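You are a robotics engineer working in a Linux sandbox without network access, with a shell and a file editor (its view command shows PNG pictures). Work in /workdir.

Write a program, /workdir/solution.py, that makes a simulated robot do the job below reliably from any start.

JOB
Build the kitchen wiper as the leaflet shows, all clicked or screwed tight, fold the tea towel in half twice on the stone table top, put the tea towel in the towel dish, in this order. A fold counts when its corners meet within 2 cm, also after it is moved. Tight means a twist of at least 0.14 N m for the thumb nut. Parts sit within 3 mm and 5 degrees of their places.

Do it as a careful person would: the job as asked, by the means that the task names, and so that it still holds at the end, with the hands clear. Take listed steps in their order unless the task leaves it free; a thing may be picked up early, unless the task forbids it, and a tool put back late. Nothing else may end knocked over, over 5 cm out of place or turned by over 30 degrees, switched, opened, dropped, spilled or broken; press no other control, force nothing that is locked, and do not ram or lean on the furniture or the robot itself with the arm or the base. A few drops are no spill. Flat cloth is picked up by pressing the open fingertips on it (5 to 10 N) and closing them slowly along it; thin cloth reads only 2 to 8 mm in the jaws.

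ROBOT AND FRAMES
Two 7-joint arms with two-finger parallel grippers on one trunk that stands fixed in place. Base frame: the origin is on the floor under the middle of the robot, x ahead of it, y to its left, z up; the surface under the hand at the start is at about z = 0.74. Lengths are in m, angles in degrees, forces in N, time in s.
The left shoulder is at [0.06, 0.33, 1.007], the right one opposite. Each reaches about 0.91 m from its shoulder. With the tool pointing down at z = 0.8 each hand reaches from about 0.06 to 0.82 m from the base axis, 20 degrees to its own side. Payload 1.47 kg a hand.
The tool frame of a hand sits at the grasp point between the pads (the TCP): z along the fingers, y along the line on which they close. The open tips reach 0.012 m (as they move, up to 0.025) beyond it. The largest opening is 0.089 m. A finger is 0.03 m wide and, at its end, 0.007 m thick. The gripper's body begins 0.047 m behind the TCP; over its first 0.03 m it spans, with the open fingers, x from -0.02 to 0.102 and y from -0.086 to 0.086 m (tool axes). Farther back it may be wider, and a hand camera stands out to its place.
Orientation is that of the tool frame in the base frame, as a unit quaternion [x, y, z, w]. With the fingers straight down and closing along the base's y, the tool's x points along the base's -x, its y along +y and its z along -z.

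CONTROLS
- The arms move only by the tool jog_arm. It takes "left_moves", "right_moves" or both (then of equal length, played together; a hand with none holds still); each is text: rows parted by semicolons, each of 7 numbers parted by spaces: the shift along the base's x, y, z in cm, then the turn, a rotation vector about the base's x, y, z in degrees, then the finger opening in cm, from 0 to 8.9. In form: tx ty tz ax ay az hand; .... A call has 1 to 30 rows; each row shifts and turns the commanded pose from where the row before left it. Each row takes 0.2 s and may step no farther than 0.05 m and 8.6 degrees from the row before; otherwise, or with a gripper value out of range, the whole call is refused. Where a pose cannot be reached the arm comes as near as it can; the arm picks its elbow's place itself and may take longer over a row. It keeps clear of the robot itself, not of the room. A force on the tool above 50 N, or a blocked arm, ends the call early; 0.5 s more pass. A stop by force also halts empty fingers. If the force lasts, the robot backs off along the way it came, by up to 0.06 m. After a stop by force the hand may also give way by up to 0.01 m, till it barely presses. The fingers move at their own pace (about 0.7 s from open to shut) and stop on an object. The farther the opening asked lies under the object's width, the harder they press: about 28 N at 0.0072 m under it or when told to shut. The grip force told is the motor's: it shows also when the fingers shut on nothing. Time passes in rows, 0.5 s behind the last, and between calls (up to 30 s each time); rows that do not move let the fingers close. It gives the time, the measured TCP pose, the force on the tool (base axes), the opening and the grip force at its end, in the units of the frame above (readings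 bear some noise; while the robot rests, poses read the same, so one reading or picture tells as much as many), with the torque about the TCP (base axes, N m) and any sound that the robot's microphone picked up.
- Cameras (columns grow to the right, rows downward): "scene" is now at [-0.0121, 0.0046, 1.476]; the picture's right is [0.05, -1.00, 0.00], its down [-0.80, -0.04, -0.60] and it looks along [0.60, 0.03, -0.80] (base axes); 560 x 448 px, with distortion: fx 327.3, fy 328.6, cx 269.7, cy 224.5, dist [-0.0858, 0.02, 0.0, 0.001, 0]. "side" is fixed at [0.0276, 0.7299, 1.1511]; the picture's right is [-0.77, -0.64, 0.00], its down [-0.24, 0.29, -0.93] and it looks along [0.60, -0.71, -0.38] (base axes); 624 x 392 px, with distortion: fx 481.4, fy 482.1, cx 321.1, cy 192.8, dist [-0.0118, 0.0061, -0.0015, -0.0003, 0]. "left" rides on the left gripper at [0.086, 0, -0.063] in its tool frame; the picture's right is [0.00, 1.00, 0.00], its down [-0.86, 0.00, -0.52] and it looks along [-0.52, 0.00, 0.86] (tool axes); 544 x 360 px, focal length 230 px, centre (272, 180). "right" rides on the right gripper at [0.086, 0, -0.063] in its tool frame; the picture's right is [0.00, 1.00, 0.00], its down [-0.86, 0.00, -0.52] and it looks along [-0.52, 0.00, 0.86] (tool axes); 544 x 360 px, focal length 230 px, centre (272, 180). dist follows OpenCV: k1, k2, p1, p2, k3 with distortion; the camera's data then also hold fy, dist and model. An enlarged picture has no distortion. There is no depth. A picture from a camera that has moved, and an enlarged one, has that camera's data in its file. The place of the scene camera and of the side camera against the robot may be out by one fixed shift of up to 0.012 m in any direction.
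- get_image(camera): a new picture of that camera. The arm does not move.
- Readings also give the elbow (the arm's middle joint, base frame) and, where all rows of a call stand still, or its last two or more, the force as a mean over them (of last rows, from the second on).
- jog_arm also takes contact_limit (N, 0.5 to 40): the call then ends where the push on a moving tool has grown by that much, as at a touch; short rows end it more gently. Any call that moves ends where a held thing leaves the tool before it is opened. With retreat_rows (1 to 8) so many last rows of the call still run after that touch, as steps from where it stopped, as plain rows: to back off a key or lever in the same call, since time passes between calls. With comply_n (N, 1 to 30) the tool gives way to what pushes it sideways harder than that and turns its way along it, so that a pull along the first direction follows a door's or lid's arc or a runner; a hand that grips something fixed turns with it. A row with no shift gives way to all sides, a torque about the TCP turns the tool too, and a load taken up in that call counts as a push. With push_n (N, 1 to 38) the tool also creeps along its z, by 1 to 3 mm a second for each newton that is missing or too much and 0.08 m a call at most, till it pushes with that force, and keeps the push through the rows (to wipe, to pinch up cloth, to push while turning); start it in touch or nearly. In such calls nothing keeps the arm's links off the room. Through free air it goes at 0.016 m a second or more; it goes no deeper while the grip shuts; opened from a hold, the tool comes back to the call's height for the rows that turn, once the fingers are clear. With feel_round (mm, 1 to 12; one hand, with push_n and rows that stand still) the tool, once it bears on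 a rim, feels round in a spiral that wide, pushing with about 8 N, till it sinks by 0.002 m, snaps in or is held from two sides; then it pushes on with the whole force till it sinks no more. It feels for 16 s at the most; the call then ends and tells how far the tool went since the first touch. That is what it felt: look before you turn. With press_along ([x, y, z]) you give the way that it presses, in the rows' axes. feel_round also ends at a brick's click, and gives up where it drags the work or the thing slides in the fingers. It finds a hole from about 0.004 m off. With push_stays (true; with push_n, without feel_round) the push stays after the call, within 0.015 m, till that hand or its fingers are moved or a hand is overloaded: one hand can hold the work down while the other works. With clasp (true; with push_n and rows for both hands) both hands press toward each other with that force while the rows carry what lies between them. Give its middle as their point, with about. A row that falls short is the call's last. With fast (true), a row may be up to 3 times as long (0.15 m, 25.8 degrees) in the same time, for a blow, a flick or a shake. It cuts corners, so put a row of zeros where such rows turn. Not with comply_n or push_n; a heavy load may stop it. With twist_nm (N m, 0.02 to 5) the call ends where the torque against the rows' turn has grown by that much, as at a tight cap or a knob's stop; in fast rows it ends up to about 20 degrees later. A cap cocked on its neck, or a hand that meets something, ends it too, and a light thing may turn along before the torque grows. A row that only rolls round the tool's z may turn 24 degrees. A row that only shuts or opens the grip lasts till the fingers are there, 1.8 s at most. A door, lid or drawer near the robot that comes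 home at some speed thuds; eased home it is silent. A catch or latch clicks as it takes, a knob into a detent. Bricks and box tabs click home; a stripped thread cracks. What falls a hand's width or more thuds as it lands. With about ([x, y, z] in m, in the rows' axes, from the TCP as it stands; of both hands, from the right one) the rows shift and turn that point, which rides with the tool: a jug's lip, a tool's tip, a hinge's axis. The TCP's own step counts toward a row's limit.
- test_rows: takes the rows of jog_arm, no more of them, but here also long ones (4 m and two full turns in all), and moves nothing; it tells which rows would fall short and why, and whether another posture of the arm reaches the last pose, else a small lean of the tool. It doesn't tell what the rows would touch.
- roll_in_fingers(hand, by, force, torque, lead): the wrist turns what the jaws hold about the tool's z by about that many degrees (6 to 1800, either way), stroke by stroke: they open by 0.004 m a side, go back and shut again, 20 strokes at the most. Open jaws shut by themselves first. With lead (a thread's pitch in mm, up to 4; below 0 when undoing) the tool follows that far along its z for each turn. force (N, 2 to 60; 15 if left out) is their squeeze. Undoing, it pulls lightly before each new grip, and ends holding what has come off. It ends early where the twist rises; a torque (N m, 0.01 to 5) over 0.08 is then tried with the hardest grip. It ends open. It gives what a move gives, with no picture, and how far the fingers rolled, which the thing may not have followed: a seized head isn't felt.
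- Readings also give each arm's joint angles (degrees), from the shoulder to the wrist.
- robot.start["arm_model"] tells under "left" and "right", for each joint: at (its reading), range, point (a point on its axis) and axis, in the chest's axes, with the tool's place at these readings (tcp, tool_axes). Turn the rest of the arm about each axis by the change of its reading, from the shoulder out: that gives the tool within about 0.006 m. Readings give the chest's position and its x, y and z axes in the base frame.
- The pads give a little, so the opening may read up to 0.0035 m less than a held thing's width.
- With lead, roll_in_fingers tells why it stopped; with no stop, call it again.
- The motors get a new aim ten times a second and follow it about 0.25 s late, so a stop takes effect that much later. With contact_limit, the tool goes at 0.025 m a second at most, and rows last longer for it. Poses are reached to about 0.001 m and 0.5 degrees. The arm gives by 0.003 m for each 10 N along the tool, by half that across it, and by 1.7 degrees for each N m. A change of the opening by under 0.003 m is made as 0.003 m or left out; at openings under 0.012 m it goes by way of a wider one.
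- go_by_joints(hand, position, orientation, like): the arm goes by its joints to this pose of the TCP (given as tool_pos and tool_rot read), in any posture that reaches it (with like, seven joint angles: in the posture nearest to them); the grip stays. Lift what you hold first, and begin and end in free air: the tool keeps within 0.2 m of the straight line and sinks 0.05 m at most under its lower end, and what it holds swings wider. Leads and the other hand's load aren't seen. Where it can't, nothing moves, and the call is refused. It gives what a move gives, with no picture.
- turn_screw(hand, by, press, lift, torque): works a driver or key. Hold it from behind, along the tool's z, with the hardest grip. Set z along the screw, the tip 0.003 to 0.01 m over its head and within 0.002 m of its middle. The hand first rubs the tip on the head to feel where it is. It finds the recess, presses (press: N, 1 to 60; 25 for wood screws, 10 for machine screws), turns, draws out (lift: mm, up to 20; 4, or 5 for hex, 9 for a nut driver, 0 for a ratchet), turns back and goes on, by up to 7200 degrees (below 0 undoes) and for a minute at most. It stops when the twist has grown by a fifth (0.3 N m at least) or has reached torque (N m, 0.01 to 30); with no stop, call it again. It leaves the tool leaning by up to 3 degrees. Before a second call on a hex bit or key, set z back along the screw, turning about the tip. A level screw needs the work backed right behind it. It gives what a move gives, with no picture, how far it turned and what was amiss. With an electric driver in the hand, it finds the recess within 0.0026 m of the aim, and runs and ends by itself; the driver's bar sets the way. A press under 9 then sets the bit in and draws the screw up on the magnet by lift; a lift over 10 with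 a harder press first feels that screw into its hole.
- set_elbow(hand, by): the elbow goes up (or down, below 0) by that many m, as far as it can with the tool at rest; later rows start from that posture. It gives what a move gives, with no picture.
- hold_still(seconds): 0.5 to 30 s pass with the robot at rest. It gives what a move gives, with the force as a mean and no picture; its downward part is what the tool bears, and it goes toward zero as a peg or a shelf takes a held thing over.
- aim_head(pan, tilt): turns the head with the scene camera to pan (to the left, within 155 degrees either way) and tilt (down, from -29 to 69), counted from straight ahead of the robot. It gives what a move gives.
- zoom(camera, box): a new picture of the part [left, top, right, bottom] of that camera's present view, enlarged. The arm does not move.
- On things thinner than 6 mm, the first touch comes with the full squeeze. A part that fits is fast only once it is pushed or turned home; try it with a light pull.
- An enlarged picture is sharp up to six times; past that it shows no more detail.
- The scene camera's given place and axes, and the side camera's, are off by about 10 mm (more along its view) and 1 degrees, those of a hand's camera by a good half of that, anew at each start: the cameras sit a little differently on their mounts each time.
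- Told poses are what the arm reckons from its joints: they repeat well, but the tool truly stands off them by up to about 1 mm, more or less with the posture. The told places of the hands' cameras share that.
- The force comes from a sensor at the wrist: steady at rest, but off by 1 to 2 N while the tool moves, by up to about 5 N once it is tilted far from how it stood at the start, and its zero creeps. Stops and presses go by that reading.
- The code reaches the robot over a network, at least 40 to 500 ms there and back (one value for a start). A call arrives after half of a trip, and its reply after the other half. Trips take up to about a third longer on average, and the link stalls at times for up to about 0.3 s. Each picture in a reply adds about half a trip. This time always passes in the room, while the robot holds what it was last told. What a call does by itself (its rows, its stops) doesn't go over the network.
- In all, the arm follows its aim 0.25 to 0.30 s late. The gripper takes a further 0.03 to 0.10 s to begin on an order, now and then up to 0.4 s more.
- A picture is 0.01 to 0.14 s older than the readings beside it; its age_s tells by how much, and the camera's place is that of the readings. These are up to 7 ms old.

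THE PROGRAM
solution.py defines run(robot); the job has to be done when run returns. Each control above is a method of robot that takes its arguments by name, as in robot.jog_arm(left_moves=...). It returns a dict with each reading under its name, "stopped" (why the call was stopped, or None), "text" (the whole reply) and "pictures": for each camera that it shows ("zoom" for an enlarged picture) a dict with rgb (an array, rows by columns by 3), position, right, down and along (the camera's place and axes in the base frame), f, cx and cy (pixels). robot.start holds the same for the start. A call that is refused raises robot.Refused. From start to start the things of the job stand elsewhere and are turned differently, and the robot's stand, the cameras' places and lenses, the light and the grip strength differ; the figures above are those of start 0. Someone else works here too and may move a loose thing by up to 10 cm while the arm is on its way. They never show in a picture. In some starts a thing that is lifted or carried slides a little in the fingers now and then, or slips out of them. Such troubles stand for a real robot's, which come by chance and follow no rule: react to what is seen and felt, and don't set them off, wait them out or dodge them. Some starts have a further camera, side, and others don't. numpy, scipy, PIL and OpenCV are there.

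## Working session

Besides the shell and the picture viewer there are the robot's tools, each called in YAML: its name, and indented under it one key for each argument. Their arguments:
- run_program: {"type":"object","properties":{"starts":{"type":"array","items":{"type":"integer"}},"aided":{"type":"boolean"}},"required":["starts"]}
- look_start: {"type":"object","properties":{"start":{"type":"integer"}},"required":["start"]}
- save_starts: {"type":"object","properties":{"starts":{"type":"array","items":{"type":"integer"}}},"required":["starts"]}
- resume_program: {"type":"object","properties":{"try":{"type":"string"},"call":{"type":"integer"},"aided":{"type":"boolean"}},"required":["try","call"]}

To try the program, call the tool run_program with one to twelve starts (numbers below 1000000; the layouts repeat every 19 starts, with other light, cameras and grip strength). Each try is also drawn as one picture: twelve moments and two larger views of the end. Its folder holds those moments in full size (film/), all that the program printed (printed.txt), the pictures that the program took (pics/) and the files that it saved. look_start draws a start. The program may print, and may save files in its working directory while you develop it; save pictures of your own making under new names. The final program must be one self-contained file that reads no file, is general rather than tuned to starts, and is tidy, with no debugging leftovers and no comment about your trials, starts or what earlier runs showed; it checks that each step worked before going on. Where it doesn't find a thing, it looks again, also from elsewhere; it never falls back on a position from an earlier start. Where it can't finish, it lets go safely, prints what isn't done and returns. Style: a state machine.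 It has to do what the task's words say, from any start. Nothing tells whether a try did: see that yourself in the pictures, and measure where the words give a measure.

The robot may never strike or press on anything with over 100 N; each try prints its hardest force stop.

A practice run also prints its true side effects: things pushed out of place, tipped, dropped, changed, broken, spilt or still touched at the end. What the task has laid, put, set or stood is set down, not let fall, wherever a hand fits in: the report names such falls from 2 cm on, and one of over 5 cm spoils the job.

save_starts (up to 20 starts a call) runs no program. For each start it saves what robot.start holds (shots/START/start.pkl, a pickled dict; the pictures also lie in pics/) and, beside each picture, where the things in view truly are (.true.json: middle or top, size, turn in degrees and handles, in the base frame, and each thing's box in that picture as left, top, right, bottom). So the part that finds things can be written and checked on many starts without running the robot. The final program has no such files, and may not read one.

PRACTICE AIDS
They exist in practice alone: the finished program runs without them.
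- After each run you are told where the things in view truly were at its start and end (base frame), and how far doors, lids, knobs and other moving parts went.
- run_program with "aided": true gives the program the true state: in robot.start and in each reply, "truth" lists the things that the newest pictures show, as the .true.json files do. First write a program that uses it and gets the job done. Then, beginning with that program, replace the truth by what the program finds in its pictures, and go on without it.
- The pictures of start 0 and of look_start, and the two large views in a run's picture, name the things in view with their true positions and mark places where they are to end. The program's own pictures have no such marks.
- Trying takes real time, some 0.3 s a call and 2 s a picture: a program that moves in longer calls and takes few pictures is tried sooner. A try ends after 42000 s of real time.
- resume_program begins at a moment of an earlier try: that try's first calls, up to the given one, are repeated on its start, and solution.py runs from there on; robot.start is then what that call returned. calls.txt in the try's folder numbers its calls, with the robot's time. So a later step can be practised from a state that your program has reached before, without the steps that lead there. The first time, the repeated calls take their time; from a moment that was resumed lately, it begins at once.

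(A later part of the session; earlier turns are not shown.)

```bash
cd /workdir/dev; cat p9_job.py; cat p8_survey.py; cat xj.py xo.py
```

```text
# ---------------------------------------------------------------- the state machine

State = enum.Enum("State", "SURVEY PLAN SHIFT_PART LAY_PART_DOWN MOVE_WORK TAKE_PART FIT_PART PRESS_PART SCREW_PART CHECK_PART "
                           "NEXT_STEP RECOVER FIND_ON_WORK SET_WIPER_ASIDE FIND_DISH LOOK_AT_TOWEL SPREAD_TOWEL SMOOTH_TOWEL TOW_TOWEL "
                           "FOLD_LENGTHWISE FOLD_CROSSWISE EVEN_OUT_TOWEL STOW_TOWEL DONE GIVE_UP")
MAX_SETBACKS, MAX_TOWEL_LOOKS = 6, 70


class Job:
    """Each state is the method of its name; it returns the next state or raises a Setback."""

    def __init__(self, robot):
        self.body, self.bench = Body(robot), Bench()
        self.hands = Hands(self.body, self.bench)
        self.surveyor, self.builder = Surveyor(self.hands), Builder(self.hands)
        self.folder = Folder(self.hands)
        self.state = State.SURVEY
        self.surveyed = self.wiper_is_aside = False
        self.part = None
        self.setbacks = self.towel_looks = 0

    def run(self):
        while self.state not in (State.DONE, State.GIVE_UP):
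            try:
                self.state = getattr(self, self.state.name.lower())()
            except Setback as setback:
                print(f"Setback in {self.state.name}: {setback}.")
                self.setbacks += 1
                self.state = State.RECOVER if self.setbacks <= MAX_SETBACKS else State.GIVE_UP
        if self.state is State.GIVE_UP:
            self.give_up()
        else:
            print("The wiper is built, and the folded tea towel lies in its dish.")

    def survey(self):
        self.surveyor.first_look()
        self.surveyed = True
        return State.PLAN

    def plan(self):
        """Choose what to do next for the current step of the leaflet."""
        builder, bench = self.builder, self.bench
        if builder.step == len(SEATS):
            return State.SET_WIPER_ASIDE
        if builder.site is None:
            builder.choose_site()
        on_site = builder.work_is_on_site()
        wanted = builder.next_part()
        blocking = [part for part in builder.in_the_way(builder.site)
                    if not (part is wanted and (on_site or part.kind is HANDLE))]
        if blocking:
            self.part = blocking[0]
            return State.SHIFT_PART
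        if not on_site:
            return State.MOVE_WORK
        self.part = wanted
        return State.TAKE_PART

    def shift_part(self):
        self.hands.pick(self.part, self.builder.fetching_grasp)
        return State.LAY_PART_DOWN

    def lay_part_down(self):
        self.hands.put_down(self.builder.free_spot(self.hands.load))
        return State.PLAN

    def move_work(self):
        self.builder.move_work()
        return State.PLAN

    def take_part(self):
        self.hands.pick(self.part, self.builder.best_grasp)
        return State.FIT_PART if self.hands.load.fits else State.LAY_PART_DOWN

    def fit_part(self):
        builder, arm = self.builder, self.builder.arm
        for _ in range(3):
            if builder.insert(builder.bring()):
                break
            arm.back_off(0.02)
        else:
            raise Setback(f"the {self.part.kind.name} does not go on")
        self.bench.parts.remove(self.part)
        if self.part.kind is NUT:
            return State.SCREW_PART
        self.hands.let_go()
        arm.back_off(0.03)
        if self.part.kind in SNAP_KINDS:
            return State.NEXT_STEP if builder.snapped else State.PRESS_PART
        return State.CHECK_PART

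    def press_part(self):
        if not self.builder.press_home():
            raise Setback(f"the {self.builder.seat.kind.name} did not snap in")
        return State.NEXT_STEP

    def screw_part(self):
        builder = self.builder
        builder.screw_down()
        builder.arm.back_off(0.025)
        excess = builder.feel_top()
        builder.arm.back_off(0.03)
        if abs(excess) > 2 * MM:
            raise Setback("the thumb nut is stuck above its place")
        return State.NEXT_STEP

    def check_part(self):
        if not self.builder.sits_on_work():
            raise Lost(f"the {self.builder.seat.kind.name} is not in its place")
        return State.NEXT_STEP

    def next_step(self):
        self.setbacks = 0
        self.builder.advance()
        return State.PLAN

    def set_wiper_aside(self):
        self.builder.set_aside()
        self.wiper_is_aside = True
        return State.FIND_DISH

    def find_dish(self):
        self.folder.find_dish()
        return State.LOOK_AT_TOWEL

    def look_at_towel(self):
        """Choose what to do next from how the towel lies."""
        folder = self.folder
        folder.look()
        self.towel_looks += 1
        self.setbacks = 0
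        excess = folder.excess() if folder.folds else np.inf
        if folder.folds == 2 and folder.lies_in_dish() and excess < 0.02:
            return State.DONE
        if self.towel_looks > MAX_TOWEL_LOOKS:
            return State.GIVE_UP
        if folder.folds == 2 and excess < 0.04 and not folder.lies_in_dish():
            return State.EVEN_OUT_TOWEL if excess > 0.008 and folder.hauls < 2 else State.STOW_TOWEL
        if folder.folds == 1 and excess < 0.005:
            return State.FOLD_CROSSWISE
        folder.folds = 0
        return State.SMOOTH_TOWEL if folder.can_be_smoothed() else State.SPREAD_TOWEL

    def spread_towel(self):
        self.folder.open_up()
        return State.LOOK_AT_TOWEL

    def smooth_towel(self):
        folder = self.folder
        if (folder.overhangs and folder.tow(folder.crease_places(0.024)[0])) or folder.smooth():
            return State.LOOK_AT_TOWEL
        return State.FOLD_LENGTHWISE if folder.lies_flat() else State.TOW_TOWEL

    def fold_lengthwise(self):
        return State.LOOK_AT_TOWEL if self.folder.fold_lengthwise() else State.TOW_TOWEL

    def tow_towel(self):
        folder = self.folder
        return State.LOOK_AT_TOWEL if folder.tow(folder.crease_places(0.024)[0]) else State.SPREAD_TOWEL

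    def fold_crosswise(self):
        self.folder.fold_crosswise()
        return State.FIND_DISH

    def even_out_towel(self):
        self.folder.even_out()
        return State.FIND_DISH

    def stow_towel(self):
        self.folder.stow()
        return State.FIND_DISH

    def recover(self):
        """Empty the hands safely and look at everything again."""
        self.empty_hands()
        if not self.surveyed:
            return State.SURVEY
        if self.wiper_is_aside:
            return State.FIND_DISH
        self.surveyor.look_again(self.builder.step)
        self.builder.site = None
        return State.FIND_ON_WORK if self.builder.part_is_unaccounted_for() else State.PLAN

    def empty_hands(self):
        hands = self.hands
        try:
            if self.wiper_is_aside:
                self.folder.fingers.put_down()
            elif hands.load and grips(hands.load.arm, hands.load.part.kind):
                hands.put_down(hands.load.part.frame)
        finally:
            hands.load = None
            for arm in self.body.arms:
                hands.get_clear(arm)

    def give_up(self):
        """Let go safely, and tell what is not done."""
        try:
            self.empty_hands()
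        except Setback as setback:
            print(f"Setback while letting go: {setback}.")
        undone = [f"fitting the {seat.kind.name}" for seat in SEATS[self.builder.step:]]
        undone += ["the first fold", "the second fold"][self.folder.folds:]
        print("Not done:", ", ".join([*undone, "putting the tea towel in its dish."]))

    def find_on_work(self):
        """A part that is no longer on the table may already sit on the work."""
        builder, kind = self.builder, self.builder.seat.kind
        builder.go_to_seat()
        if not builder.sits_on_work():
            raise Lost(f"a {kind.name} is missing")
        self.body.sounds.clear()
        return State.SCREW_PART if kind is NUT else State.PRESS_PART if kind in SNAP_KINDS else State.NEXT_STEP


def run(robot):
    Job(robot).run()


# ---------------------------------------------------------------- looking over the table

FORWARD = lean_towards(0, 20)
LEFT_LOOKOUTS = [tool_frame([0.36, 0.08, 1.08], 0), tool_frame([0.60, 0.10, 1.08], 130, FORWARD),
                 tool_frame([0.64, 0.33, 1.08], 215, FORWARD), tool_frame([0.36, 0.42, 1.08], -20)]
RIGHT_LOOKOUTS = [tool_frame([0.38, -0.42, 1.08], 20), tool_frame([0.62, -0.25, 1.08], 180, FORWARD / 2),
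                  tool_frame([0.52, -0.06, 1.0], 110)]


class Surveyor:
    """Finds out where everything lies, and how the hand cameras sit."""

    def __init__(self, hands):
        self.hands, self.bench = hands, hands.bench
        self.left, self.right = hands.body.arms

    def sightings(self, views, kinds, blinds, freedom=ON_TABLE):
        low = (self.bench.front or PARTS_LOW[0], PARTS_LOW[1])
        return [(part, view.pixel_size(part.middle)) for view in views
                for part in find_parts(view, kinds, low, TABLE_HIGH, blinds, freedom)]

    def first_look(self):
        """Work out the left camera's mount, the leaflet's place and the table's edge."""
        bench, eye = self.bench, self.hands.eyes[self.left]
        self.right.take_posture(PARKING["right"])
        self.left.take_posture(LEFT_LOOKOUTS[0])
        views = self.hands.tour(self.left, LEFT_LOOKOUTS)
        rough = merged(self.sightings(views, (HANDLE, BAR, HEAD), (), (30, 30, 15, 0, 0, 20)))
        rough = [Part(part.kind, Frame.level(at_height(part.frame.pos, TABLE_Z), part.frame.yaw)) for part in rough]
        eye.error = mount_error(rough, views)
        views = eye.corrected(views)
        bench.leaflet = Leaflet.find(views)
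        bench.front = table_edge(views, (TABLE_LOW[0], -0.6), (0.56, 0.5), 0, 1) + 0.01
        self.find_parts(views, 0)
        used = bench.obstacles()[:, 1].max()
        bench.left_end = max(used, table_edge(views, (bench.front, used + 0.01), (bench.front + 0.32, 0.9), 1, -1) - 0.05)
        log("survey", eye.error.pos * 1000, rotation_vector(eye.error.axes))
        long_parts = [part for part in bench.things if not part.kind.is_round]
        near = min((part for part in long_parts if part.kind is not STRIP), key=lambda part: abs(distance(part.middle, self.left.shoulder) - 0.45))
        close = []
        for roll in (300, 220, 140, 60):
            pose = tool_frame(at_height(near.middle, 0.85), self.left.azimuth(near.middle) + roll)
            self.hands.go(self.left, bench.leaflet.kept_away(self.left, pose))
            close.append(eye.look(near.frame.world(near.kind.shape.points), 0.01))
        eye.error = mount_error(long_parts, views + close * 2)
        log("close", eye.error.pos * 1000, rotation_vector(eye.error.axes))
        views = eye.corrected(views)
        for part in long_parts:
            part.frame = fit_shape(part.kind.shape, part.frame, views, blinds=bench.blinds)[0]
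        eye = self.hands.eyes[self.right]
        right_views = self.hands.tour(self.right, RIGHT_LOOKOUTS)
        eye.error = mount_error(long_parts, right_views, measured=True)
        log("right", eye.error.pos * 1000, rotation_vector(eye.error.axes))
        right_views = eye.corrected(right_views)
        bench.towel = carved(right_views, towel_mask, (0.005, 0.02, 0.035, 0.05), bench)
        bench.dish = find_dish(right_views, bench)

    def look_again(self, step):
        """Find the work and the parts that are left anew; the right hand looks too if one is missing."""
        views = self.hands.tour(self.left, LEFT_LOOKOUTS)
        self.find_parts(views, step)
        if len(self.bench.parts) < len(SEATS) - step:
            self.find_parts(views + self.hands.tour(self.right, RIGHT_LOOKOUTS), step)

    def find_parts(self, views, step):
        bench = self.bench
        for kind in WORK_KINDS[step:step + 2]:
            works = merged(self.sightings(views, [kind], bench.blinds), 0.8 if kind is HEAD else 0.6)
            if works:
                break
        else:
            raise Lost(f"the {WORK_KINDS[step].name} was not found")
        bench.work = Part(WORK_KINDS[step], works[0].frame)
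        needed = [seat.kind for seat in SEATS[step:]]
        parts = merged(self.sightings(views, set(needed), bench.blinds + works[0].solids * (kind is not HEAD)))
        bench.parts = [part for kind in KINDS
                       for part in [part for part in parts if part.kind is kind][:needed.count(kind)]]
import traceback
SHOT=[0]; T0=[]
def corners(b):
    t=truth(b,'tea towel')
    return (np.array(t[0]['own_corners']),t[0]) if t else (None,None)
def shot(b,tag):
    if not SHOTS: return
    SHOT[0]+=1; cam='side' if 'side' in b.robot.start['pictures'] and SHOTS=='side' else 'scene'
    v=View(b.call('get_image',camera=cam)['pictures'][cam]); c,t=corners(b)
    if c is not None: log('CORNERS',tag,((c-[0,0,0.74])*1000).round().astype(int).tolist(),'tip',(tip_of(b.right.pose)*1000-[0,0,740]).round(),b.right.width)
    p=np.mean([a.pose.pos for a in b.arms if a.holds_something] or [b.right.pose.pos],axis=0)
    if c is not None: p=(p+c.mean(axis=0))/2
    u=v.project(p); w=min(0.25*v.focal/v.camera.local(p)[2],v.size[1]/1.6-1); h=w*.8
    u=np.clip(u,[w,h],v.size-[w,h]); pic=b.call('zoom',camera=cam,box=[round(u[0]-w),round(u[1]-h),round(u[0]+w),round(u[1]+h)])['pictures']['zoom']
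    cv2.imwrite('s%02d_%s.png'%(SHOT[0],tag),cv2.resize(np.asarray(pic['rgb'])[...,2::-1],(480,384),interpolation=cv2.INTER_AREA))
def gaps(b,tag,haul):
    if 'truth' not in b.robot.start: return
    b.call('get_image',camera='scene'); c,t=corners(b); tip=tip_of(b.right.pose); d=truth(b,'towel dish')
    if c is None: return
    D=max(np.linalg.norm(p-q) for p in c for q in c)
    log('LAY',tag,'max %.0f'%(D*1000),'ahead',((c-tip)@heading(haul.course)*1000).round(),'side',((c-tip)@heading(haul.course+90)*1000).round(),'z',((c[:,2]-0.74)*1000).round(),b.right.width,d and d[0].get('top',d[0].get('centre'))[:2])
def seen(b,cl):
    try: _seen(b,cl)
    except Exception: log(traceback.format_exc())
def _seen(b,cl):
    SHOT[0]+=1; pl=cl.plan; im=np.clip(pl.raw*200,0,255).astype(np.uint8); im[~pl.seen]=0
    for q in pl.pixels(cl.outline[::2]).round().astype(int): im[q[1],q[0]]=(255,255,0)
    P=lambda p:tuple(pl.pixels(p).round().astype(int).tolist())
    for k in cl.corners:
        cv2.line(im,P(k.pos),P(k.pos+0.02*k.onward),(255,0,0),1); cv2.line(im,P(k.pos),P(k.pos+0.02*k.backward),(0,0,255),1)
    c,t=corners(b); txt='%.2f '%cl.lies_open
    if t:
        for i,q in enumerate(c): cv2.circle(im,P(q),2,[(255,0,0),(0,255,255),(0,0,255),(255,0,255)][i],-1)
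        D=lambda i,j:round(1000*np.linalg.norm(c[i]-c[j])); d=[D(0,1),D(2,3),D(1,2),D(0,3),D(0,2),D(1,3)]
        log('RESULT seen',cl.middle[:2].round(3),'open %.2f/%.2f'%(cl.lies_open,t['lies_open']),'merits',[(round(float(k.merit),2),round(1000*distance(k.pos,cl.outline[cl.nearest(k.pos)]),1)) for k in cl.corners],'edges',len(cl.edges),'true',d,'top',round(t['top_z']*1000-740)); txt+=str(d)
    else: log('RESULT seen',cl.middle[:2].round(3),'open %.2f/0'%cl.lies_open,'merits',[round(float(k.merit),2) for k in cl.corners])
    np.savez_compressed('s%02d_plan.npz'%SHOT[0],raw=np.clip(pl.raw*160,0,255).astype(np.uint8),colour=np.clip(pl.colour*160,0,255).astype(np.uint8),seen=pl.seen,mask=cl.mask,low=pl.low,z=pl.z,true=c if t else 0)
    for k in cl.bends: cv2.circle(im,P(k.pos),4,(255,128,0),1)
    m=np.array(P(cl.middle)); h=240; im=np.pad(im,((h,h),(h,h),(0,0)))[m[1]+20:m[1]+2*h-20,m[0]:m[0]+2*h]
    im=np.ascontiguousarray(im[::-1,::-1]); cv2.putText(im,txt,(4,434),0,0.5,(255,0,0),1); cv2.imwrite('s%02d_seen.png'%SHOT[0],im[...,::-1])
def _wrap(name):
    f=getattr(Job,name)
    def g(self):
        if name in CKS and hasattr(self.body,'count'):
            keep=self.folder.fingers.cloth; self.folder.fingers.cloth=None; save(self,self.body,name); self.folder.fingers.cloth=keep
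        if name=='find_dish': T0.append(self.body.readings['time_s'])
        log('STATE',name,self.builder.step,self.part.kind.name if self.part and name in('shift_part','take_part') else '')
        if name in('spread_towel','smooth_towel') and self.body.readings['time_s']>T0[0]+TMAX: print('TMAX'); return State.GIVE_UP
        if name==STOP[0]:
            STOP[1]-=1
            if STOP[1]<0: return State.DONE
        try: r=f(self)
        except Setback as e:
            log('SETBACK',e)
            if STOP[2]: shot(self.body,'setback'); print(e); return State.DONE
            raise
        if name in('survey','recover'): report(self.body,self.bench)
        return r
    setattr(Job,name,g)
CKS=('plan','recover','look_at_towel','set_wiper_aside','find_dish')
for _s in State:
    if hasattr(Job,_s.name.lower()) and _s.name!='GIVE_UP': _wrap(_s.name.lower())
def run(robot):
    job=load(CK,robot) if CK else Job(robot)
    if CK:
        job.state=State[job.state.name]
        if not hasattr(job.bench,'left_end') or job.bench.left_end is None: job.bench.left_end=0.62
        if not isinstance(job.bench.dish,Part): job.bench.dish=Part(DISH,Frame.level(at_height(job.bench.dish.mean(axis=0),TABLE_Z)))
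        if not hasattr(job,'folder'): job.folder=Folder(job.hands)
        for a,b in ((job,Job.__new__(Job)),(job.folder,Folder(job.hands))):
            for k,v in b.__dict__.items(): a.__dict__.setdefault(k,v)
        job.__dict__.setdefault('towel_looks',0); job.__dict__.setdefault('wiper_is_aside',(FIRST or job.state.name) in ('FIND_DISH','LOOK_AT_TOWEL'))
        if FIRST: job.state=State[FIRST]
    variant(robot); job.run()
def views(b,tag):
    """pictures of the held towel from the other hand"""
    L=b.left; tip=tip_of(b.right.pose); y=yaw_and_lean(b.right.pose)[0]
    SHOT[0]+=1; pic=b.call('get_image',camera='right')['pictures']['right']
    cv2.imwrite('s%02d_%s.png'%(SHOT[0],tag),cv2.resize(np.asarray(pic['rgb'])[...,2::-1],(544,360),interpolation=cv2.INTER_AREA))
SHOTS=False; DRAW=False; STOP=[None,0,False]; FIRST=None; TMAX=800
def variant(robot):
    global SHORT_INSET
    h=round(robot.start['left_tool_pos'][0]*1e4)
    SHORT_INSET=(28,28,13)[h%3]; log('VARIANT',SHORT_INSET)
```

```bash
cd /workdir/dev; cat p1_motion.py; cat p4_bench.py | sed -n 1,214p
```

```text
# ---------------------------------------------------------------- arms

FINGERS_DOWN = np.diag([-1.0, 1.0, -1.0])
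WIDE_OPEN = 0.089
CAMERA_IN_TOOL = np.array([0.086, 0.0, -0.063])
ROW_SHIFT, ROW_TURN, MAX_ROWS = 0.045, 8.0, 30
ROLL_MARGIN = 28.0
UPPER_ARM, FOREARM, WRIST, HAND = 0.297, 0.351, 0.076, 0.247
GIVE, STRETCH = 0.00047, 0.00012  # m for each N of a push: along the fingers, and outwards


def tool_frame(pos, yaw, lean=(0.0, 0.0, 0.0)):
    """Fingers down, the hand camera looking along `yaw`, then leant by a rotation vector."""
    return Frame(np.array(pos, float), turn_by(lean) @ turn_z(yaw) @ FINGERS_DOWN)


def yaw_and_lean(tool):
    fingers = tool.axes[:, 2]
    lean = unit(np.cross(-UP, fingers)) * math.degrees(math.acos(np.clip(-fingers[2], -1, 1)))
    return bearing(-(turn_by(-lean) @ tool.axes)[:, 0]), lean


def lean_towards(direction, angle):
    """The lean that points the fingers this far out of the vertical, along a bearing."""
    return angle * heading(direction - 90.0)


def tip_length(opening):
    """How far the fingertips reach beyond the tool's grasp point."""
    return np.interp(opening, [0.0, 0.016, 0.03, 0.048, 0.07, 0.089],
                     [0.0247, 0.025, 0.0246, 0.023, 0.0186, 0.0122])


class Arm:
    """One arm with its gripper. It keeps track of the pose that it was last told."""

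    def __init__(self, body, side):
        self.body, self.side = body, side
        self.model = {key: np.array(value, float)
                      for key, value in body.robot.start["arm_model"][side].items()}
        self.chest = Frame(np.array(body.readings["chest position"], float),
                           np.array(body.readings["chest axes"], float).T)
        self.shoulder = self.chest.world(self.model["point"][0])
        self.aim = self.pose
        self.opening = min(self.width, WIDE_OPEN)

    def reading(self, name):
        return self.body.readings[f"{self.side}_{name}"]

    @property
    def pose(self):
        return Frame(np.array(self.reading("tool_pos"), float),
                     Rotation.from_quat(self.reading("tool_rot")).as_matrix())

    @property
    def width(self):
        return self.reading("grip_width")

    @property
    def holds_something(self):
        return self.reading("finger_force") > 2 and self.width > self.opening + 0.5 * MM

    @property
    def force(self):
        return np.array(self.reading("contact_force"), float)

    @property
    def torque(self):
        return np.array(self.reading("torque"), float)

    @property
    def is_contorted(self):
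        """Whether the joints have drifted away from the plain posture with the elbow up."""
        _, _, upper_arm, _, forearm, wrist, _ = self.reading("joint angles")
        return max(abs(upper_arm), abs(forearm)) > 45 or wrist < 5

    def azimuth(self, point):
        return bearing(np.asarray(point) - self.shoulder)

    def roll(self, tool):
        """The hand's yaw against the arm's direction; the wrist cannot turn through 0."""
        return (yaw_and_lean(tool)[0] - self.azimuth(tool.world([0, 0, -0.25]))) % 360.0

    def spare_reach(self, tool):
        """How much farther the arm could stretch at this pose; below 0 it cannot take it."""
        if not ROLL_MARGIN <= self.roll(tool) <= 360.0 - ROLL_MARGIN:
            return -1.0
        fingers = tool.axes[:, 2]
        to_wrist = tool.pos - HAND * fingers - self.shoulder
        along = to_wrist @ fingers
        across = np.linalg.norm(to_wrist - along * fingers) - WRIST
        return UPPER_ARM + FOREARM - math.hypot(along, across)

    def within_reach(self, tool):
        """The pose, drawn towards the shoulder as far as it lies beyond the arm's reach."""
        spare = self.spare_reach(tool)
        return tool.shifted(1.3 * spare * heading(self.azimuth(tool.pos))) if -1 < spare < 0 else tool

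    def balls(self, tool):
        """Middles of balls that together cover the forearm and the hand, with the elbow up."""
        fingers = tool.axes[:, 2]
        flange = tool.pos - HAND * fingers
        wrist = flange - WRIST * unit(np.cross(np.cross(fingers, flange - self.shoulder), fingers))
        line, length = unit(wrist - self.shoulder), np.linalg.norm(wrist - self.shoulder)
        along = (UPPER_ARM ** 2 - FOREARM ** 2 + length ** 2) / (2 * length)
        elbow = self.shoulder + along * line + math.sqrt(max(UPPER_ARM ** 2 - along ** 2, 0)) * unit(UP - line[2] * line)
        return np.vstack([np.linspace(elbow, wrist, 7), np.linspace(flange, tool.pos - 0.08 * fingers, 4),
                          tool.world([[0.06, 0, -0.09], [0, 0.008, -0.07], [0, -0.008, -0.07]])])

    def poses_between(self, start, goal, step, least=1):
        (yaw, lean), (goal_yaw, goal_lean) = yaw_and_lean(start), yaw_and_lean(goal)
        turn = wrap(goal_yaw - yaw)
        turn += 360.0 * round((self.roll(goal) - self.roll(start) - turn) / 360.0)
        angle = math.hypot(turn, np.linalg.norm(goal_lean - lean)) * (1 + start.tilt / 200)
        count = max(least, math.ceil(np.linalg.norm(goal.pos - start.pos) / step),
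                    math.ceil(angle / ROW_TURN))
        return [tool_frame(start.pos + t * (goal.pos - start.pos), yaw + t * turn,
                           lean + t * (goal_lean - lean))
                for t in np.arange(1, count + 1) / count]

    def path(self, goals, step=ROW_SHIFT):
        """Poses, a row apart, through the goals; each goal is held for a row."""
        poses = [self.aim]
        for goal in goals:
            poses += self.poses_between(poses[-1], goal, step) + [goal]
        return poses[1:-1]

    def rows(self, poses, openings=None):
        text = []
        for before, after, opening in zip([self.aim] + poses, poses, openings or itertools.repeat(self.opening)):
            numbers = [*100 * (after.pos - before.pos),
                       *rotation_vector(after.axes @ before.axes.T), 100 * opening]
            text.append(" ".join(f"{number:.4f}" for number in numbers))
        return "; ".join(text)

    def move(self, *goals, step=ROW_SHIFT, opening=None, **options):
        if opening is not None:
            self.opening = min(opening, WIDE_OPEN)
        return self.body.play({self: self.path(goals, step)}, **options)

    def stay(self, rows=1, opening=None, **options):
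        if opening is not None:
            self.opening = min(opening, WIDE_OPEN)
        return self.body.play({self: [self.aim] * rows}, **options)

    def has_arrived(self, goal, tolerance=0.006):
        """After a move through free air: whether the hand is at its goal. The aim is kept from drifting off."""
        pose = self.pose
        share = 0.3 if np.linalg.norm(pose.pos - self.aim.pos) < 0.006 else 1.0
        self.aim = Frame(self.aim.pos + share * (pose.pos - self.aim.pos),
                         turn_by(share * rotation_vector(pose.axes @ self.aim.axes.T)) @ self.aim.axes)
        return np.linalg.norm(pose.pos - goal.pos) < tolerance

    def reach(self, *goals, **options):
        """Move through free air, and insist on arriving."""
        for way in (goals, goals[-1:]):
            if self.move(*way, **options)["stopped"]:
                break
            if self.has_arrived(goals[-1]):
                return
        raise Setback(f"the {self.side} hand did not get where it was sent")

    def lower(self, goal, limit, step=0.005):
        """Go towards the goal until a touch; returns the height that is left."""
        self.move(goal, step=step, contact_limit=limit)
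        return self.pose.pos[2] - goal.pos[2]

    def come_down_to(self, goal):
        """Descend to the goal and make up for what the joints' friction keeps it off."""
        self.reach(goal, step=0.006)
        pose = self.pose
        self.move(Frame(2 * goal.pos - at_height(pose.pos, goal.pos[2]), goal.axes @ pose.axes.T @ goal.axes))

    def drawn_in(self, force):
        """The shift that makes up for how the arm stretches outwards when it pushes down."""
        return -STRETCH * force * heading(self.azimuth(self.aim.pos))

    def push(self, force, before=0.0, rows=3, **options):
        """Raise the push along the fingers to this force."""
        poses = [self.aim.shifted(self.drawn_in(force - before) * row / rows) for row in range(1, rows + 1)]
        return self.body.play({self: poses}, push_n=force, **options)

    def shut_slowly(self, force, step=0.004):
        """Shut the fingers bit by bit while they push with this force."""
        openings = [*np.arange(self.opening - step, 0.012, -step), 0.0, 0.0]
        moves = self.rows([self.aim] * len(openings), openings)
        self.body.call("jog_arm", push_n=force, **{f"{self.side}_moves": moves})
        self.aim, self.opening = self.pose, 0.0

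    def spin(self, angle, rate=23.0, **options):
        """Roll about the fingers, clockwise as seen from above, by `rate` degrees a row."""
        turns = np.linspace(0, angle, math.ceil(abs(angle) / rate) + 1)[1:] if angle else [0.0]
        return self.body.play({self: [self.aim @ Frame.level([0, 0, 0], turn) for turn in turns]}, **options)

    def back_off(self, height):
        """Rise from a push, which leaves the commanded pose an unknown way under the tool."""
        goal = self.pose.raised(height)
        self.move(self.aim.raised(height))
        self.aim = self.pose
        if goal.pos[2] - self.pose.pos[2] > 3 * MM:
            self.move(goal)

    def take_posture(self, goal):
        """Go to the goal by the joints, into the posture with the elbow up."""
        sign = self.model["axis"][0][2]
        roll = self.roll(goal) - 180.0
        like = [sign * self.azimuth(goal.pos), 0.0, 0.0, 120.0, 0.0, 60.0, -sign * roll]
        self.body.call("go_by_joints", hand=self.side, position=goal.pos.tolist(), like=like,
                       orientation=Rotation.from_matrix(goal.axes).as_quat().tolist())
        self.aim = goal if np.linalg.norm(self.pose.pos - goal.pos) < 3 * MM else self.pose


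class Body:
    """The robot's controls and its latest readings."""

    def __init__(self, robot):
        self.robot = robot
        self.readings = dict(robot.start)
        self.sounds = []
        self.left, self.right = Arm(self, "left"), Arm(self, "right")
        self.arms = (self.left, self.right)

    def other(self, arm):
        return self.right if arm is self.left else self.left

    def call(self, control, **arguments):
        try:
            reply = getattr(self.robot, control)(**arguments)
        except self.robot.Refused as refusal:
            raise Setback(f"{control} was refused: {refusal}") from refusal
        self.readings.update(reply)
        self.sounds += re.findall("heard: (.*)", reply["text"])
        return reply

    def move_together(self, stages, step=ROW_SHIFT, **options):
        """Move the arms in step through stages; each stage gives a pose for each of them."""
        paths = {arm: [arm.aim] for arm in stages[0]}
        for stage in stages:
            count = max(len(arm.poses_between(paths[arm][-1], goal, step)) for arm, goal in stage.items())
            for arm, goal in stage.items():
                paths[arm] += arm.poses_between(paths[arm][-1], goal, step, count)
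        return self.play({arm: poses[1:] for arm, poses in paths.items()}, **options)

    def play(self, paths, **options):
        """Play a list of poses for one arm or for both, until its end or a stop."""
        length = max(map(len, paths.values()))
        paths = {arm: poses + poses[-1:] * (length - len(poses)) for arm, poses in paths.items()}
        for first in range(0, length, MAX_ROWS):
            parts = {arm: poses[first:first + MAX_ROWS] for arm, poses in paths.items()}
            moves = {f"{arm.side}_moves": arm.rows(poses) for arm, poses in parts.items()}
            reply = self.call("jog_arm", **moves, **options)
            for arm, poses in parts.items():
                strayed = reply["stopped"] or "push_n" in options or f"{arm.side} hand out of reach" in reply["text"]
                arm.aim = arm.pose if strayed else poses[-1]
            if reply["stopped"]:
                break
        return reply


# ---------------------------------------------------------------- the table and its other things

TABLE_LOW, TABLE_HIGH = np.array([0.18, -0.80]), np.array([1.0, 0.72])
PARTS_LOW = np.array([0.18, -0.42])
LEAFLET_WIDTH, LEAFLET_HEIGHT = 0.42, 0.30


class Eye:
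    """A hand camera, with what is known of its mount and of its colours."""

    def __init__(self, arm):
        self.arm, self.error, self.white = arm, NO_ERROR, None
        picture = arm.body.robot.start["pictures"][arm.side]
        self.size = np.array(np.shape(picture["rgb"])[1::-1], float)
        self.focal = float(picture["f"])

    def take(self, box):
        reply = self.arm.body.call("zoom", camera=self.arm.side, box=[round(side) for side in box])
        return View(reply["pictures"]["zoom"], self.error, self.arm.width, self.white)

    def look(self, points, margin=0.01):
        """An enlarged picture of the points and of a margin round them."""
        camera = self.arm.pose @ NOMINAL_MOUNT @ self.error
        offsets = block((-1, 1), (-1, 1), (0,)) / MM * margin
        local = camera.local((np.asarray(points)[:, None] + offsets).reshape(-1, 3))
        pixels = np.clip(self.size / 2 + self.focal * local[:, :2] / np.maximum(local[:, 2:], 0.01), 0, self.size)
        half = self.size / 2 * max(0.17, *np.ptp(pixels, axis=0) / self.size)
        middle = np.clip((pixels.min(axis=0) + pixels.max(axis=0)) / 2, half, self.size - half)
        return self.take([*(middle - half), *(middle + half)])

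    def look_round(self):
        """Three enlarged pictures that cover what the open fingers leave free."""
        boxes = ((0, 0, 0.55, 0.7), (0.45, 0, 1, 0.7), (0.22, 0.33, 0.78, 1))
        return [self.take(np.tile(self.size, 2) * box) for box in boxes]

    def corrected(self, views):
        return [View(view.picture, self.error, view.opening, self.white) for view in views]


def raised_points(views):
    """Points in space, from the features that two views from different places share."""
    sift, points = cv2.SIFT_create(contrastThreshold=0.02), []
    features = [sift.detectAndCompute(np.clip(view.colour[..., 1] * 140, 0, 255).astype(np.uint8), None)
                for view in views]
    for (a, (keys_a, codes_a)), (b, (keys_b, codes_b)) in itertools.combinations(zip(views, features), 2):
        base = b.camera.pos - a.camera.pos
        if np.linalg.norm(base) < 0.05 or min(len(keys_a), len(keys_b)) < 2:
            continue
        for best, second in cv2.BFMatcher().knnMatch(codes_a, codes_b, 2):
            if best.distance < 0.8 * second.distance:
                ray_a, ray_b = a.rays(keys_a[best.queryIdx].pt), b.rays(keys_b[best.trainIdx].pt)
                depths = np.linalg.lstsq(np.c_[ray_a, -ray_b], base, rcond=None)[0]
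                if depths.min() > 0.1 and np.linalg.norm(depths[0] * ray_a - depths[1] * ray_b - base) < 3 * MM:
                    points.append(a.camera.pos + depths[0] * ray_a)
    return np.reshape(points, (-1, 3))


@dataclass
class Leaflet:
    """The leaning sheet. Its frame lies on its lower edge, with x pointing away from the robot."""

    foot: Frame
    slope: float

    @classmethod
    def find(cls, views):
        points = raised_points(views) - TABLE_Z * UP
        points = points[(points[:, 2] > 0.03) & (points[:, 2] < 0.4) & (abs(points[:, 0] - 0.8) < 0.4)]
        if len(points) < 30:
            raise Setback("the leaflet was not found")
        terms = np.c_[np.ones(len(points)), points[:, 1:]]
        plane = [np.median(points[:, 0]), 0, 0]
        for scale in (0.02, 0.004):
            plane = optimize.least_squares(lambda plane: terms @ plane - points[:, 0], plane,
                                           loss="cauchy", f_scale=scale).x
        y = np.median(points[abs(terms @ plane - points[:, 0]) < 4 * MM, 1])
        foot = Frame.level([plane[0] + plane[1] * y, y, TABLE_Z], -math.degrees(math.atan(plane[1])))
        return cls(foot, plane[2]).centred(views)

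    def centred(self, views):
        """The same plane, with its middle between the edges where the sheet is brighter than the table."""
        step = 2 * MM
        across, up = np.meshgrid(np.arange(-0.36, 0.36, step), np.arange(0.006, 0.07, step))
        points = self.foot.world(np.stack([self.slope * up, across, up], axis=-1))
        rises = 0.0
        for view in views:
            pixels = view.project(points).astype(np.float32)
            light = cv2.remap(view.colour.min(axis=2), pixels[..., 0], pixels[..., 1], cv2.INTER_LINEAR)
            light[~view.shows(pixels.reshape(-1, 2)).reshape(up.shape)] = np.nan
            light = np.clip(light, 0.9, 1.3)
            rises = rises + np.nansum(light[:, 4:] - light[:, :-4], axis=0)
        width = round(LEAFLET_WIDTH / step)
        middle = across[0, 2 + np.argmax(rises[:-width] - rises[width:])] + LEAFLET_WIDTH / 2
        return Leaflet(Frame(self.foot.world([0, middle, 0]), self.foot.axes), self.slope)

    def sheet(self, columns=2, rows=2):
        across, up = np.meshgrid(np.linspace(-0.52, 0.52, columns) * LEAFLET_WIDTH, np.linspace(0, LEAFLET_HEIGHT, rows))
        return self.foot.world(np.c_[self.slope * up.ravel(), across.ravel(), up.ravel()])

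    def kept_away(self, arm, pose, gap=0.16):
        """The pose, drawn so far towards the arm's shoulder that the hand and its load can turn freely."""
        ahead, across, _ = self.foot.local(pose.pos)
        if abs(across) > LEAFLET_WIDTH / 2 + gap or ahead < -gap:
            return pose
        outwards = heading(self.foot.yaw + np.clip(wrap(arm.azimuth(pose.pos) - self.foot.yaw), -45, 45))
        return pose.shifted(-(ahead + gap) / (outwards @ self.foot.axes[:, 0]) * outwards)


def table_edge(views, low, high, axis, inwards):
    """Where between two corners all views show the floor giving way to the top, going along an axis."""
    step, rises, counts = 2 * MM, 0.0, 0.0
    for view in views:
        plan = Plan(view, low, high, TABLE_Z, step)
        light, seen = (np.moveaxis(layer, axis, 0) for layer in (plan.raw.sum(axis=2), plan.seen.astype(np.uint8)))
        light = np.log(ndimage.uniform_filter1d(light, 25, axis=1) + 0.3)
        seen = ndimage.minimum_filter(seen, (7, 25))[2:-2]
        rises = rises + (np.clip(inwards * (light[4:] - light[:-4]), -0.12, 0.12) * seen).sum(axis=1)
        counts = counts + seen.sum(axis=1)
    return low[axis] + step * (2 + int(np.argmax(rises / (counts + 200))))


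def towel_mask(plan, dark_ground=np.False_):
    """The green of the towel, together with the pale stripes and the shadows in it."""
    green = cv2.medianBlur(plan.mask("green").astype(np.uint8), int(5 * MM / plan.step) | 1)
    green = np.any([np.zeros_like(green), *blobs(green, 0.00012 / plan.step ** 2)], axis=0)
    dull = plan.mask("dull") & ~dark_ground & (ndimage.distance_transform_edt(~green) < 0.025 / plan.step)
    cloth = cv2.morphologyEx((dull | green).astype(np.uint8), cv2.MORPH_CLOSE, disc(0.009 / plan.step))
    return np.any([np.zeros_like(dull), *blobs(ndimage.binary_fill_holes(cloth), 0.001 / plan.step ** 2)], axis=0)


def carved(views, mask_of, levels, bench, step=4 * MM):
    """The points at these heights that lie within a thing's outline in nearly all views."""
    points = []
    for level in levels:
        plans = [Plan(view, (bench.front - 0.01, TABLE_LOW[1]), TABLE_HIGH, TABLE_Z + level, step, bench.blinds) for view in views]
        inside = np.sum([mask_of(plan) & plan.seen for plan in plans], axis=0)
        seen = np.sum([plan.seen for plan in plans], axis=0)
        solid = cv2.morphologyEx(((inside >= 2) & (inside >= 0.8 * seen)).astype(np.uint8), cv2.MORPH_OPEN, disc(1))
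        patches = blobs(solid, 0.001 / step ** 2)
        if patches:
            points.append(plans[0].points(max(patches, key=np.sum)))
    return np.vstack([np.zeros((0, 3)), *points])


def dish_mask(plan):
    dark = cv2.morphologyEx((plan.mask("black") & ~towel_mask(plan, np.True_)).astype(np.uint8), cv2.MORPH_OPEN, disc(2))
    return ndimage.binary_fill_holes(cv2.morphologyEx(dark, cv2.MORPH_CLOSE, disc(0.02 / plan.step)))


def find_dish(views, bench):
    """The dish, where it stood before or else where the largest dark patch lies."""
    guesses = [bench.dish.frame] if bench.dish else []
    points = carved(views, dish_mask, (0.02,), bench)[:, :2]
    if len(points) > 300:
        middle, sides, angle = cv2.minAreaRect((points / MM).astype(np.float32))
        guesses.append(Frame.level(at_height(np.array(middle) * MM, TABLE_Z), angle + 90 * (sides[0] < sides[1])))
    fits = [fit_shape(DISH.shape, guess, views, reach=0.02, blinds=bench.blinds) for guess in guesses]
    frame, merit = max(fits, key=lambda fit: fit[1], default=(None, 0.0))
    log("dish", [(f.pos, round(f.yaw), round(m, 2)) for f, m in fits])
    if merit < 0.45:
        raise Lost("the towel dish was not found")
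    return Part(DISH, frame)


def merged(sightings, least_merit=0.8):
    """The parts that several views agree on, each where its closest views put it."""
    groups = []
    for part, pixel in sorted(sightings, key=lambda sighting: sighting[1] / sighting[0].merit ** 4):
        for group in groups:
            if group[0].kind is part.kind and distance(group[0].middle, part.middle) < 0.012:
                group.append(part)
                break
        else:
            groups.append([part])
    groups.sort(key=lambda group: (group[0].kind.is_round, -sum(part.merit - least_merit + 0.15 for part in group)))
    parts = []
    for group in groups:
        part = group[0]
        wanted = sum(other.kind is part.kind for other in parts) < part.kind.count
        if wanted and max(other.merit for other in group) > least_merit and not any(other.covers(part.middle) for other in parts):
            parts.append(part)
    return parts


def gaps_to_boxes(points, boxes):
    """How far each point is from the nearest of the boxes, which are given by their corners."""
    return np.min([np.linalg.norm(np.maximum(np.maximum(box.min(axis=0) - points, points - box.max(axis=0)), 0), axis=1)
                   for box in boxes], axis=0)


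class Bench:
    """What is known of the things on the table."""

    def __init__(self):
        self.parts = []
        self.work = None
        self.leaflet = self.dish = None
        self.front = self.left_end = None
        self.towel = np.zeros((0, 3))

    @property
    def things(self):
        return self.parts + ([self.work] if self.work else [])

    @property
    def blinds(self):
        return [self.leaflet.sheet()]

    def obstacles(self, *ignored, sheet=True, towel=True):
        """Points on the tops of everything that stands on the table."""
        return np.vstack([self.towel] * towel + [self.leaflet.sheet(60, 45)] * sheet
                         + [part.tops for part in [*self.things, self.dish] if part and part not in ignored])
```

```bash
cd /workdir/dev; sed -n 1,125p p5_hands.py; cat sumry.sh; cat res.sh
```

```text
# ---------------------------------------------------------------- picking up and putting down

TRAVEL_Z = 0.83
HOVER = 0.045
SQUEEZE, JAW_PLAY = 0.008, 0.013
PARKING = {"left": tool_frame([0.36, 0.42, 1.05], 100), "right": tool_frame([0.36, -0.45, 1.05], 100)}
NEAREST, SPARE_REACH = 0.21, 0.008


def hand_blocks(opening):
    """Boxes that hold the whole hand with its camera, in the tool frame."""
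    half, tip = opening / 2 / MM, tip_length(opening) / MM
    blocks = [block((-20, 102), (-45, 45), (-77, -47)), block((-42, 110), (-55, 55), (-250, -77))]
    for side, (thickness, top, bottom) in itertools.product(
            (-1, 1), ((7.5, tip - 22, tip), (15, tip - 45, tip - 22), (32, -77, tip - 45))):
        blocks.append(block((-15, 15), (side * half, side * (half + thickness)), (top, bottom)))
    return blocks


def hand_gaps(tool, opening, points):
    """How far the points that are near the hand lie from it."""
    near = points[np.hypot(*(points - tool.pos)[:, :2].T) < 0.25]
    return np.append(gaps_to_boxes(tool.local(near), hand_blocks(opening)), 0.1)


def can_take(arm, tool, spare=SPARE_REACH):
    return (arm.spare_reach(tool) > spare and distance(tool.world([0, 0, -HAND]), arm.shoulder) > NEAREST
            and distance(tool.pos, arm.shoulder) > 0.75 * NEAREST)


def grips(arm, kind):
    return -min(4, kind.grip_width / 2) < arm.width / MM - kind.grip_width < 2


@dataclass
class Grasp:
    """A way to grip a part: the hand, its pose, and the part's frame as seen from the tool."""

    part: Part
    arm: Arm
    tool: Frame
    held: Frame
    opening: float
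    cost: float
    fits: bool = False

    def tool_for(self, frame):
        return frame @ self.held.inverse()

    @property
    def frame(self):
        """Where the held part is now."""
        return self.arm.pose @ self.held


def grasp_pose(part, yaw, lean, along):
    """The tool's pose with its lowest edge just over the table and the part between the pads."""
    kind = part.kind
    point = part.middle + along * MM * heading(yaw)
    tool = tool_frame(np.zeros(3), yaw, lean_towards(yaw + 180, lean))
    corner = tool.world([-0.015, 0, tip_length(kind.grip_width * MM)])
    place = at_height(point, part.frame.pos[2] + kind.grip_floor * MM) + 0.015 * (1 - lean / 45) * heading(yaw)
    return tool.shifted(place - corner)


class Hands:
    """Moves the hands over the table, and parts with them."""

    def __init__(self, body, bench):
        self.body, self.bench = body, bench
        self.eyes = {arm: Eye(arm) for arm in body.arms}
        self.load = None

    def waypoints(self, arm, origin, goal, height):
        ends = [arm.within_reach(pose.raised(max(0.0, height - pose.pos[2]))) for pose in (origin, goal)]
        leaflet = self.bench.leaflet
        poses = [origin, ends[0], *(leaflet.kept_away(arm, end) for end in ends if leaflet), ends[1]]
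        return [pose for before, pose in zip(poses, poses[1:]) if np.linalg.norm(pose.pos - before.pos) > 2 * MM] + [goal]

    def park(self, arm):
        parking, was_contorted = PARKING[arm.side], arm.is_contorted
        if np.linalg.norm(arm.aim.pos - parking.pos) > 0.02:
            arm.move(*self.waypoints(arm, arm.aim, parking, 0.9))
        arrived = arm.has_arrived(parking, 0.02)
        if arm.pose.pos[2] < TRAVEL_Z + 0.005:
            raise Setback(f"the {arm.side} hand did not get away from the table")
        if was_contorted or arm.is_contorted or not arrived:
            arm.take_posture(parking)

    def tour(self, arm, lookouts):
        """Pictures of the table from each of these poses."""
        if arm.is_contorted:
            self.park(self.body.other(arm))
            self.park(arm)
        views = []
        for lookout in lookouts:
            self.go(arm, lookout, WIDE_OPEN)
            views += self.eyes[arm].look_round()
        return views

    def go(self, arm, goal, opening=None, alone=True):
        """Travel with an empty hand, above everything on the table."""
        if alone:
            self.park(self.body.other(arm))
        first, *others = self.waypoints(arm, arm.aim, goal, TRAVEL_Z)
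        if others and arm.aim.pos[2] < TRAVEL_Z - 0.025:
            arm.reach(first)
            arm.reach(*others, opening=opening)
        else:
            arm.reach(first, *others, opening=opening)

    def grasps(self, part, arm, awkward=False):
        """The grasps that the arm can reach without touching anything else, best first.

        An awkward grasp may lean, take the part off its middle or brush the towel.
        """
        kind, obstacles, found = part.kind, self.bench.obstacles(part, towel=not awkward), []
        obstacles = obstacles[np.hypot(*(obstacles - part.middle)[:, :2].T) < (0.25 if awkward else 0.15)]
        yaws = range(0, 360, 10) if kind.is_round else [part.frame.yaw + kind.grip_yaw + turn for turn in (0, 180)]
        ways = [(lean, along) for lean in range(0, 61, 5) for along in kind.grip_offsets
                if lean == 0 or along == 0 or kind.grip_offsets is ALONG_BAR] if awkward else [(0, 0)]
        for yaw, (lean, along) in itertools.product(yaws, ways):
            tool = grasp_pose(part, yaw, lean, along)
#!/bin/bash
# sumry.sh run : one block per start
for d in $(ls -d /workdir/runs/$1_start* | sort -t t -k3 -n); do echo "== $(basename $d): $(grep -o ' t[0-9.]*' $d/log.txt | tail -1) $(tail -1 $d/printed.txt | cut -c1-${2:-90})"
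awk '/^STATE/{s=$2;n=$3; if(s~/spread|smooth|fold|even|stow/)printf "%s ",substr(s,1,6)} /^SETBACK/{printf "\n   !%s(%s) %s\n",s,n,substr($0,9,70)} /^LAY landed/{printf "[%s] ",$4} /^RESULT seen/{match($0,/open [0-9.]*/);printf "%s ",substr($0,RSTART+6,3)} END{print ""}' $d/log.txt | grep -v '^$'; done
#!/bin/bash
# res.sh run : short log + montage
cd /workdir/runs/$1; awk '/STATE (find_dish|look_at_towel)/{f=1} f' log.txt | grep -v -e '^[0-9]* zoom' -e get_image -e CHECKPOINT | grep -e '^[A-Z ]' -e '^dish' -e reach -e "left the" -e short | cut -c1-${2:-200}; grep CHECKPOINT log.txt | awk '/towel|dish/{printf "%s ",$2}'; echo; tail -3 printed.txt | cut -c1-200; cd /workdir/dev; python3 mont.py ${3:-4} ${4:-0.9} ../runs/$1/s[0-9]*.png
```

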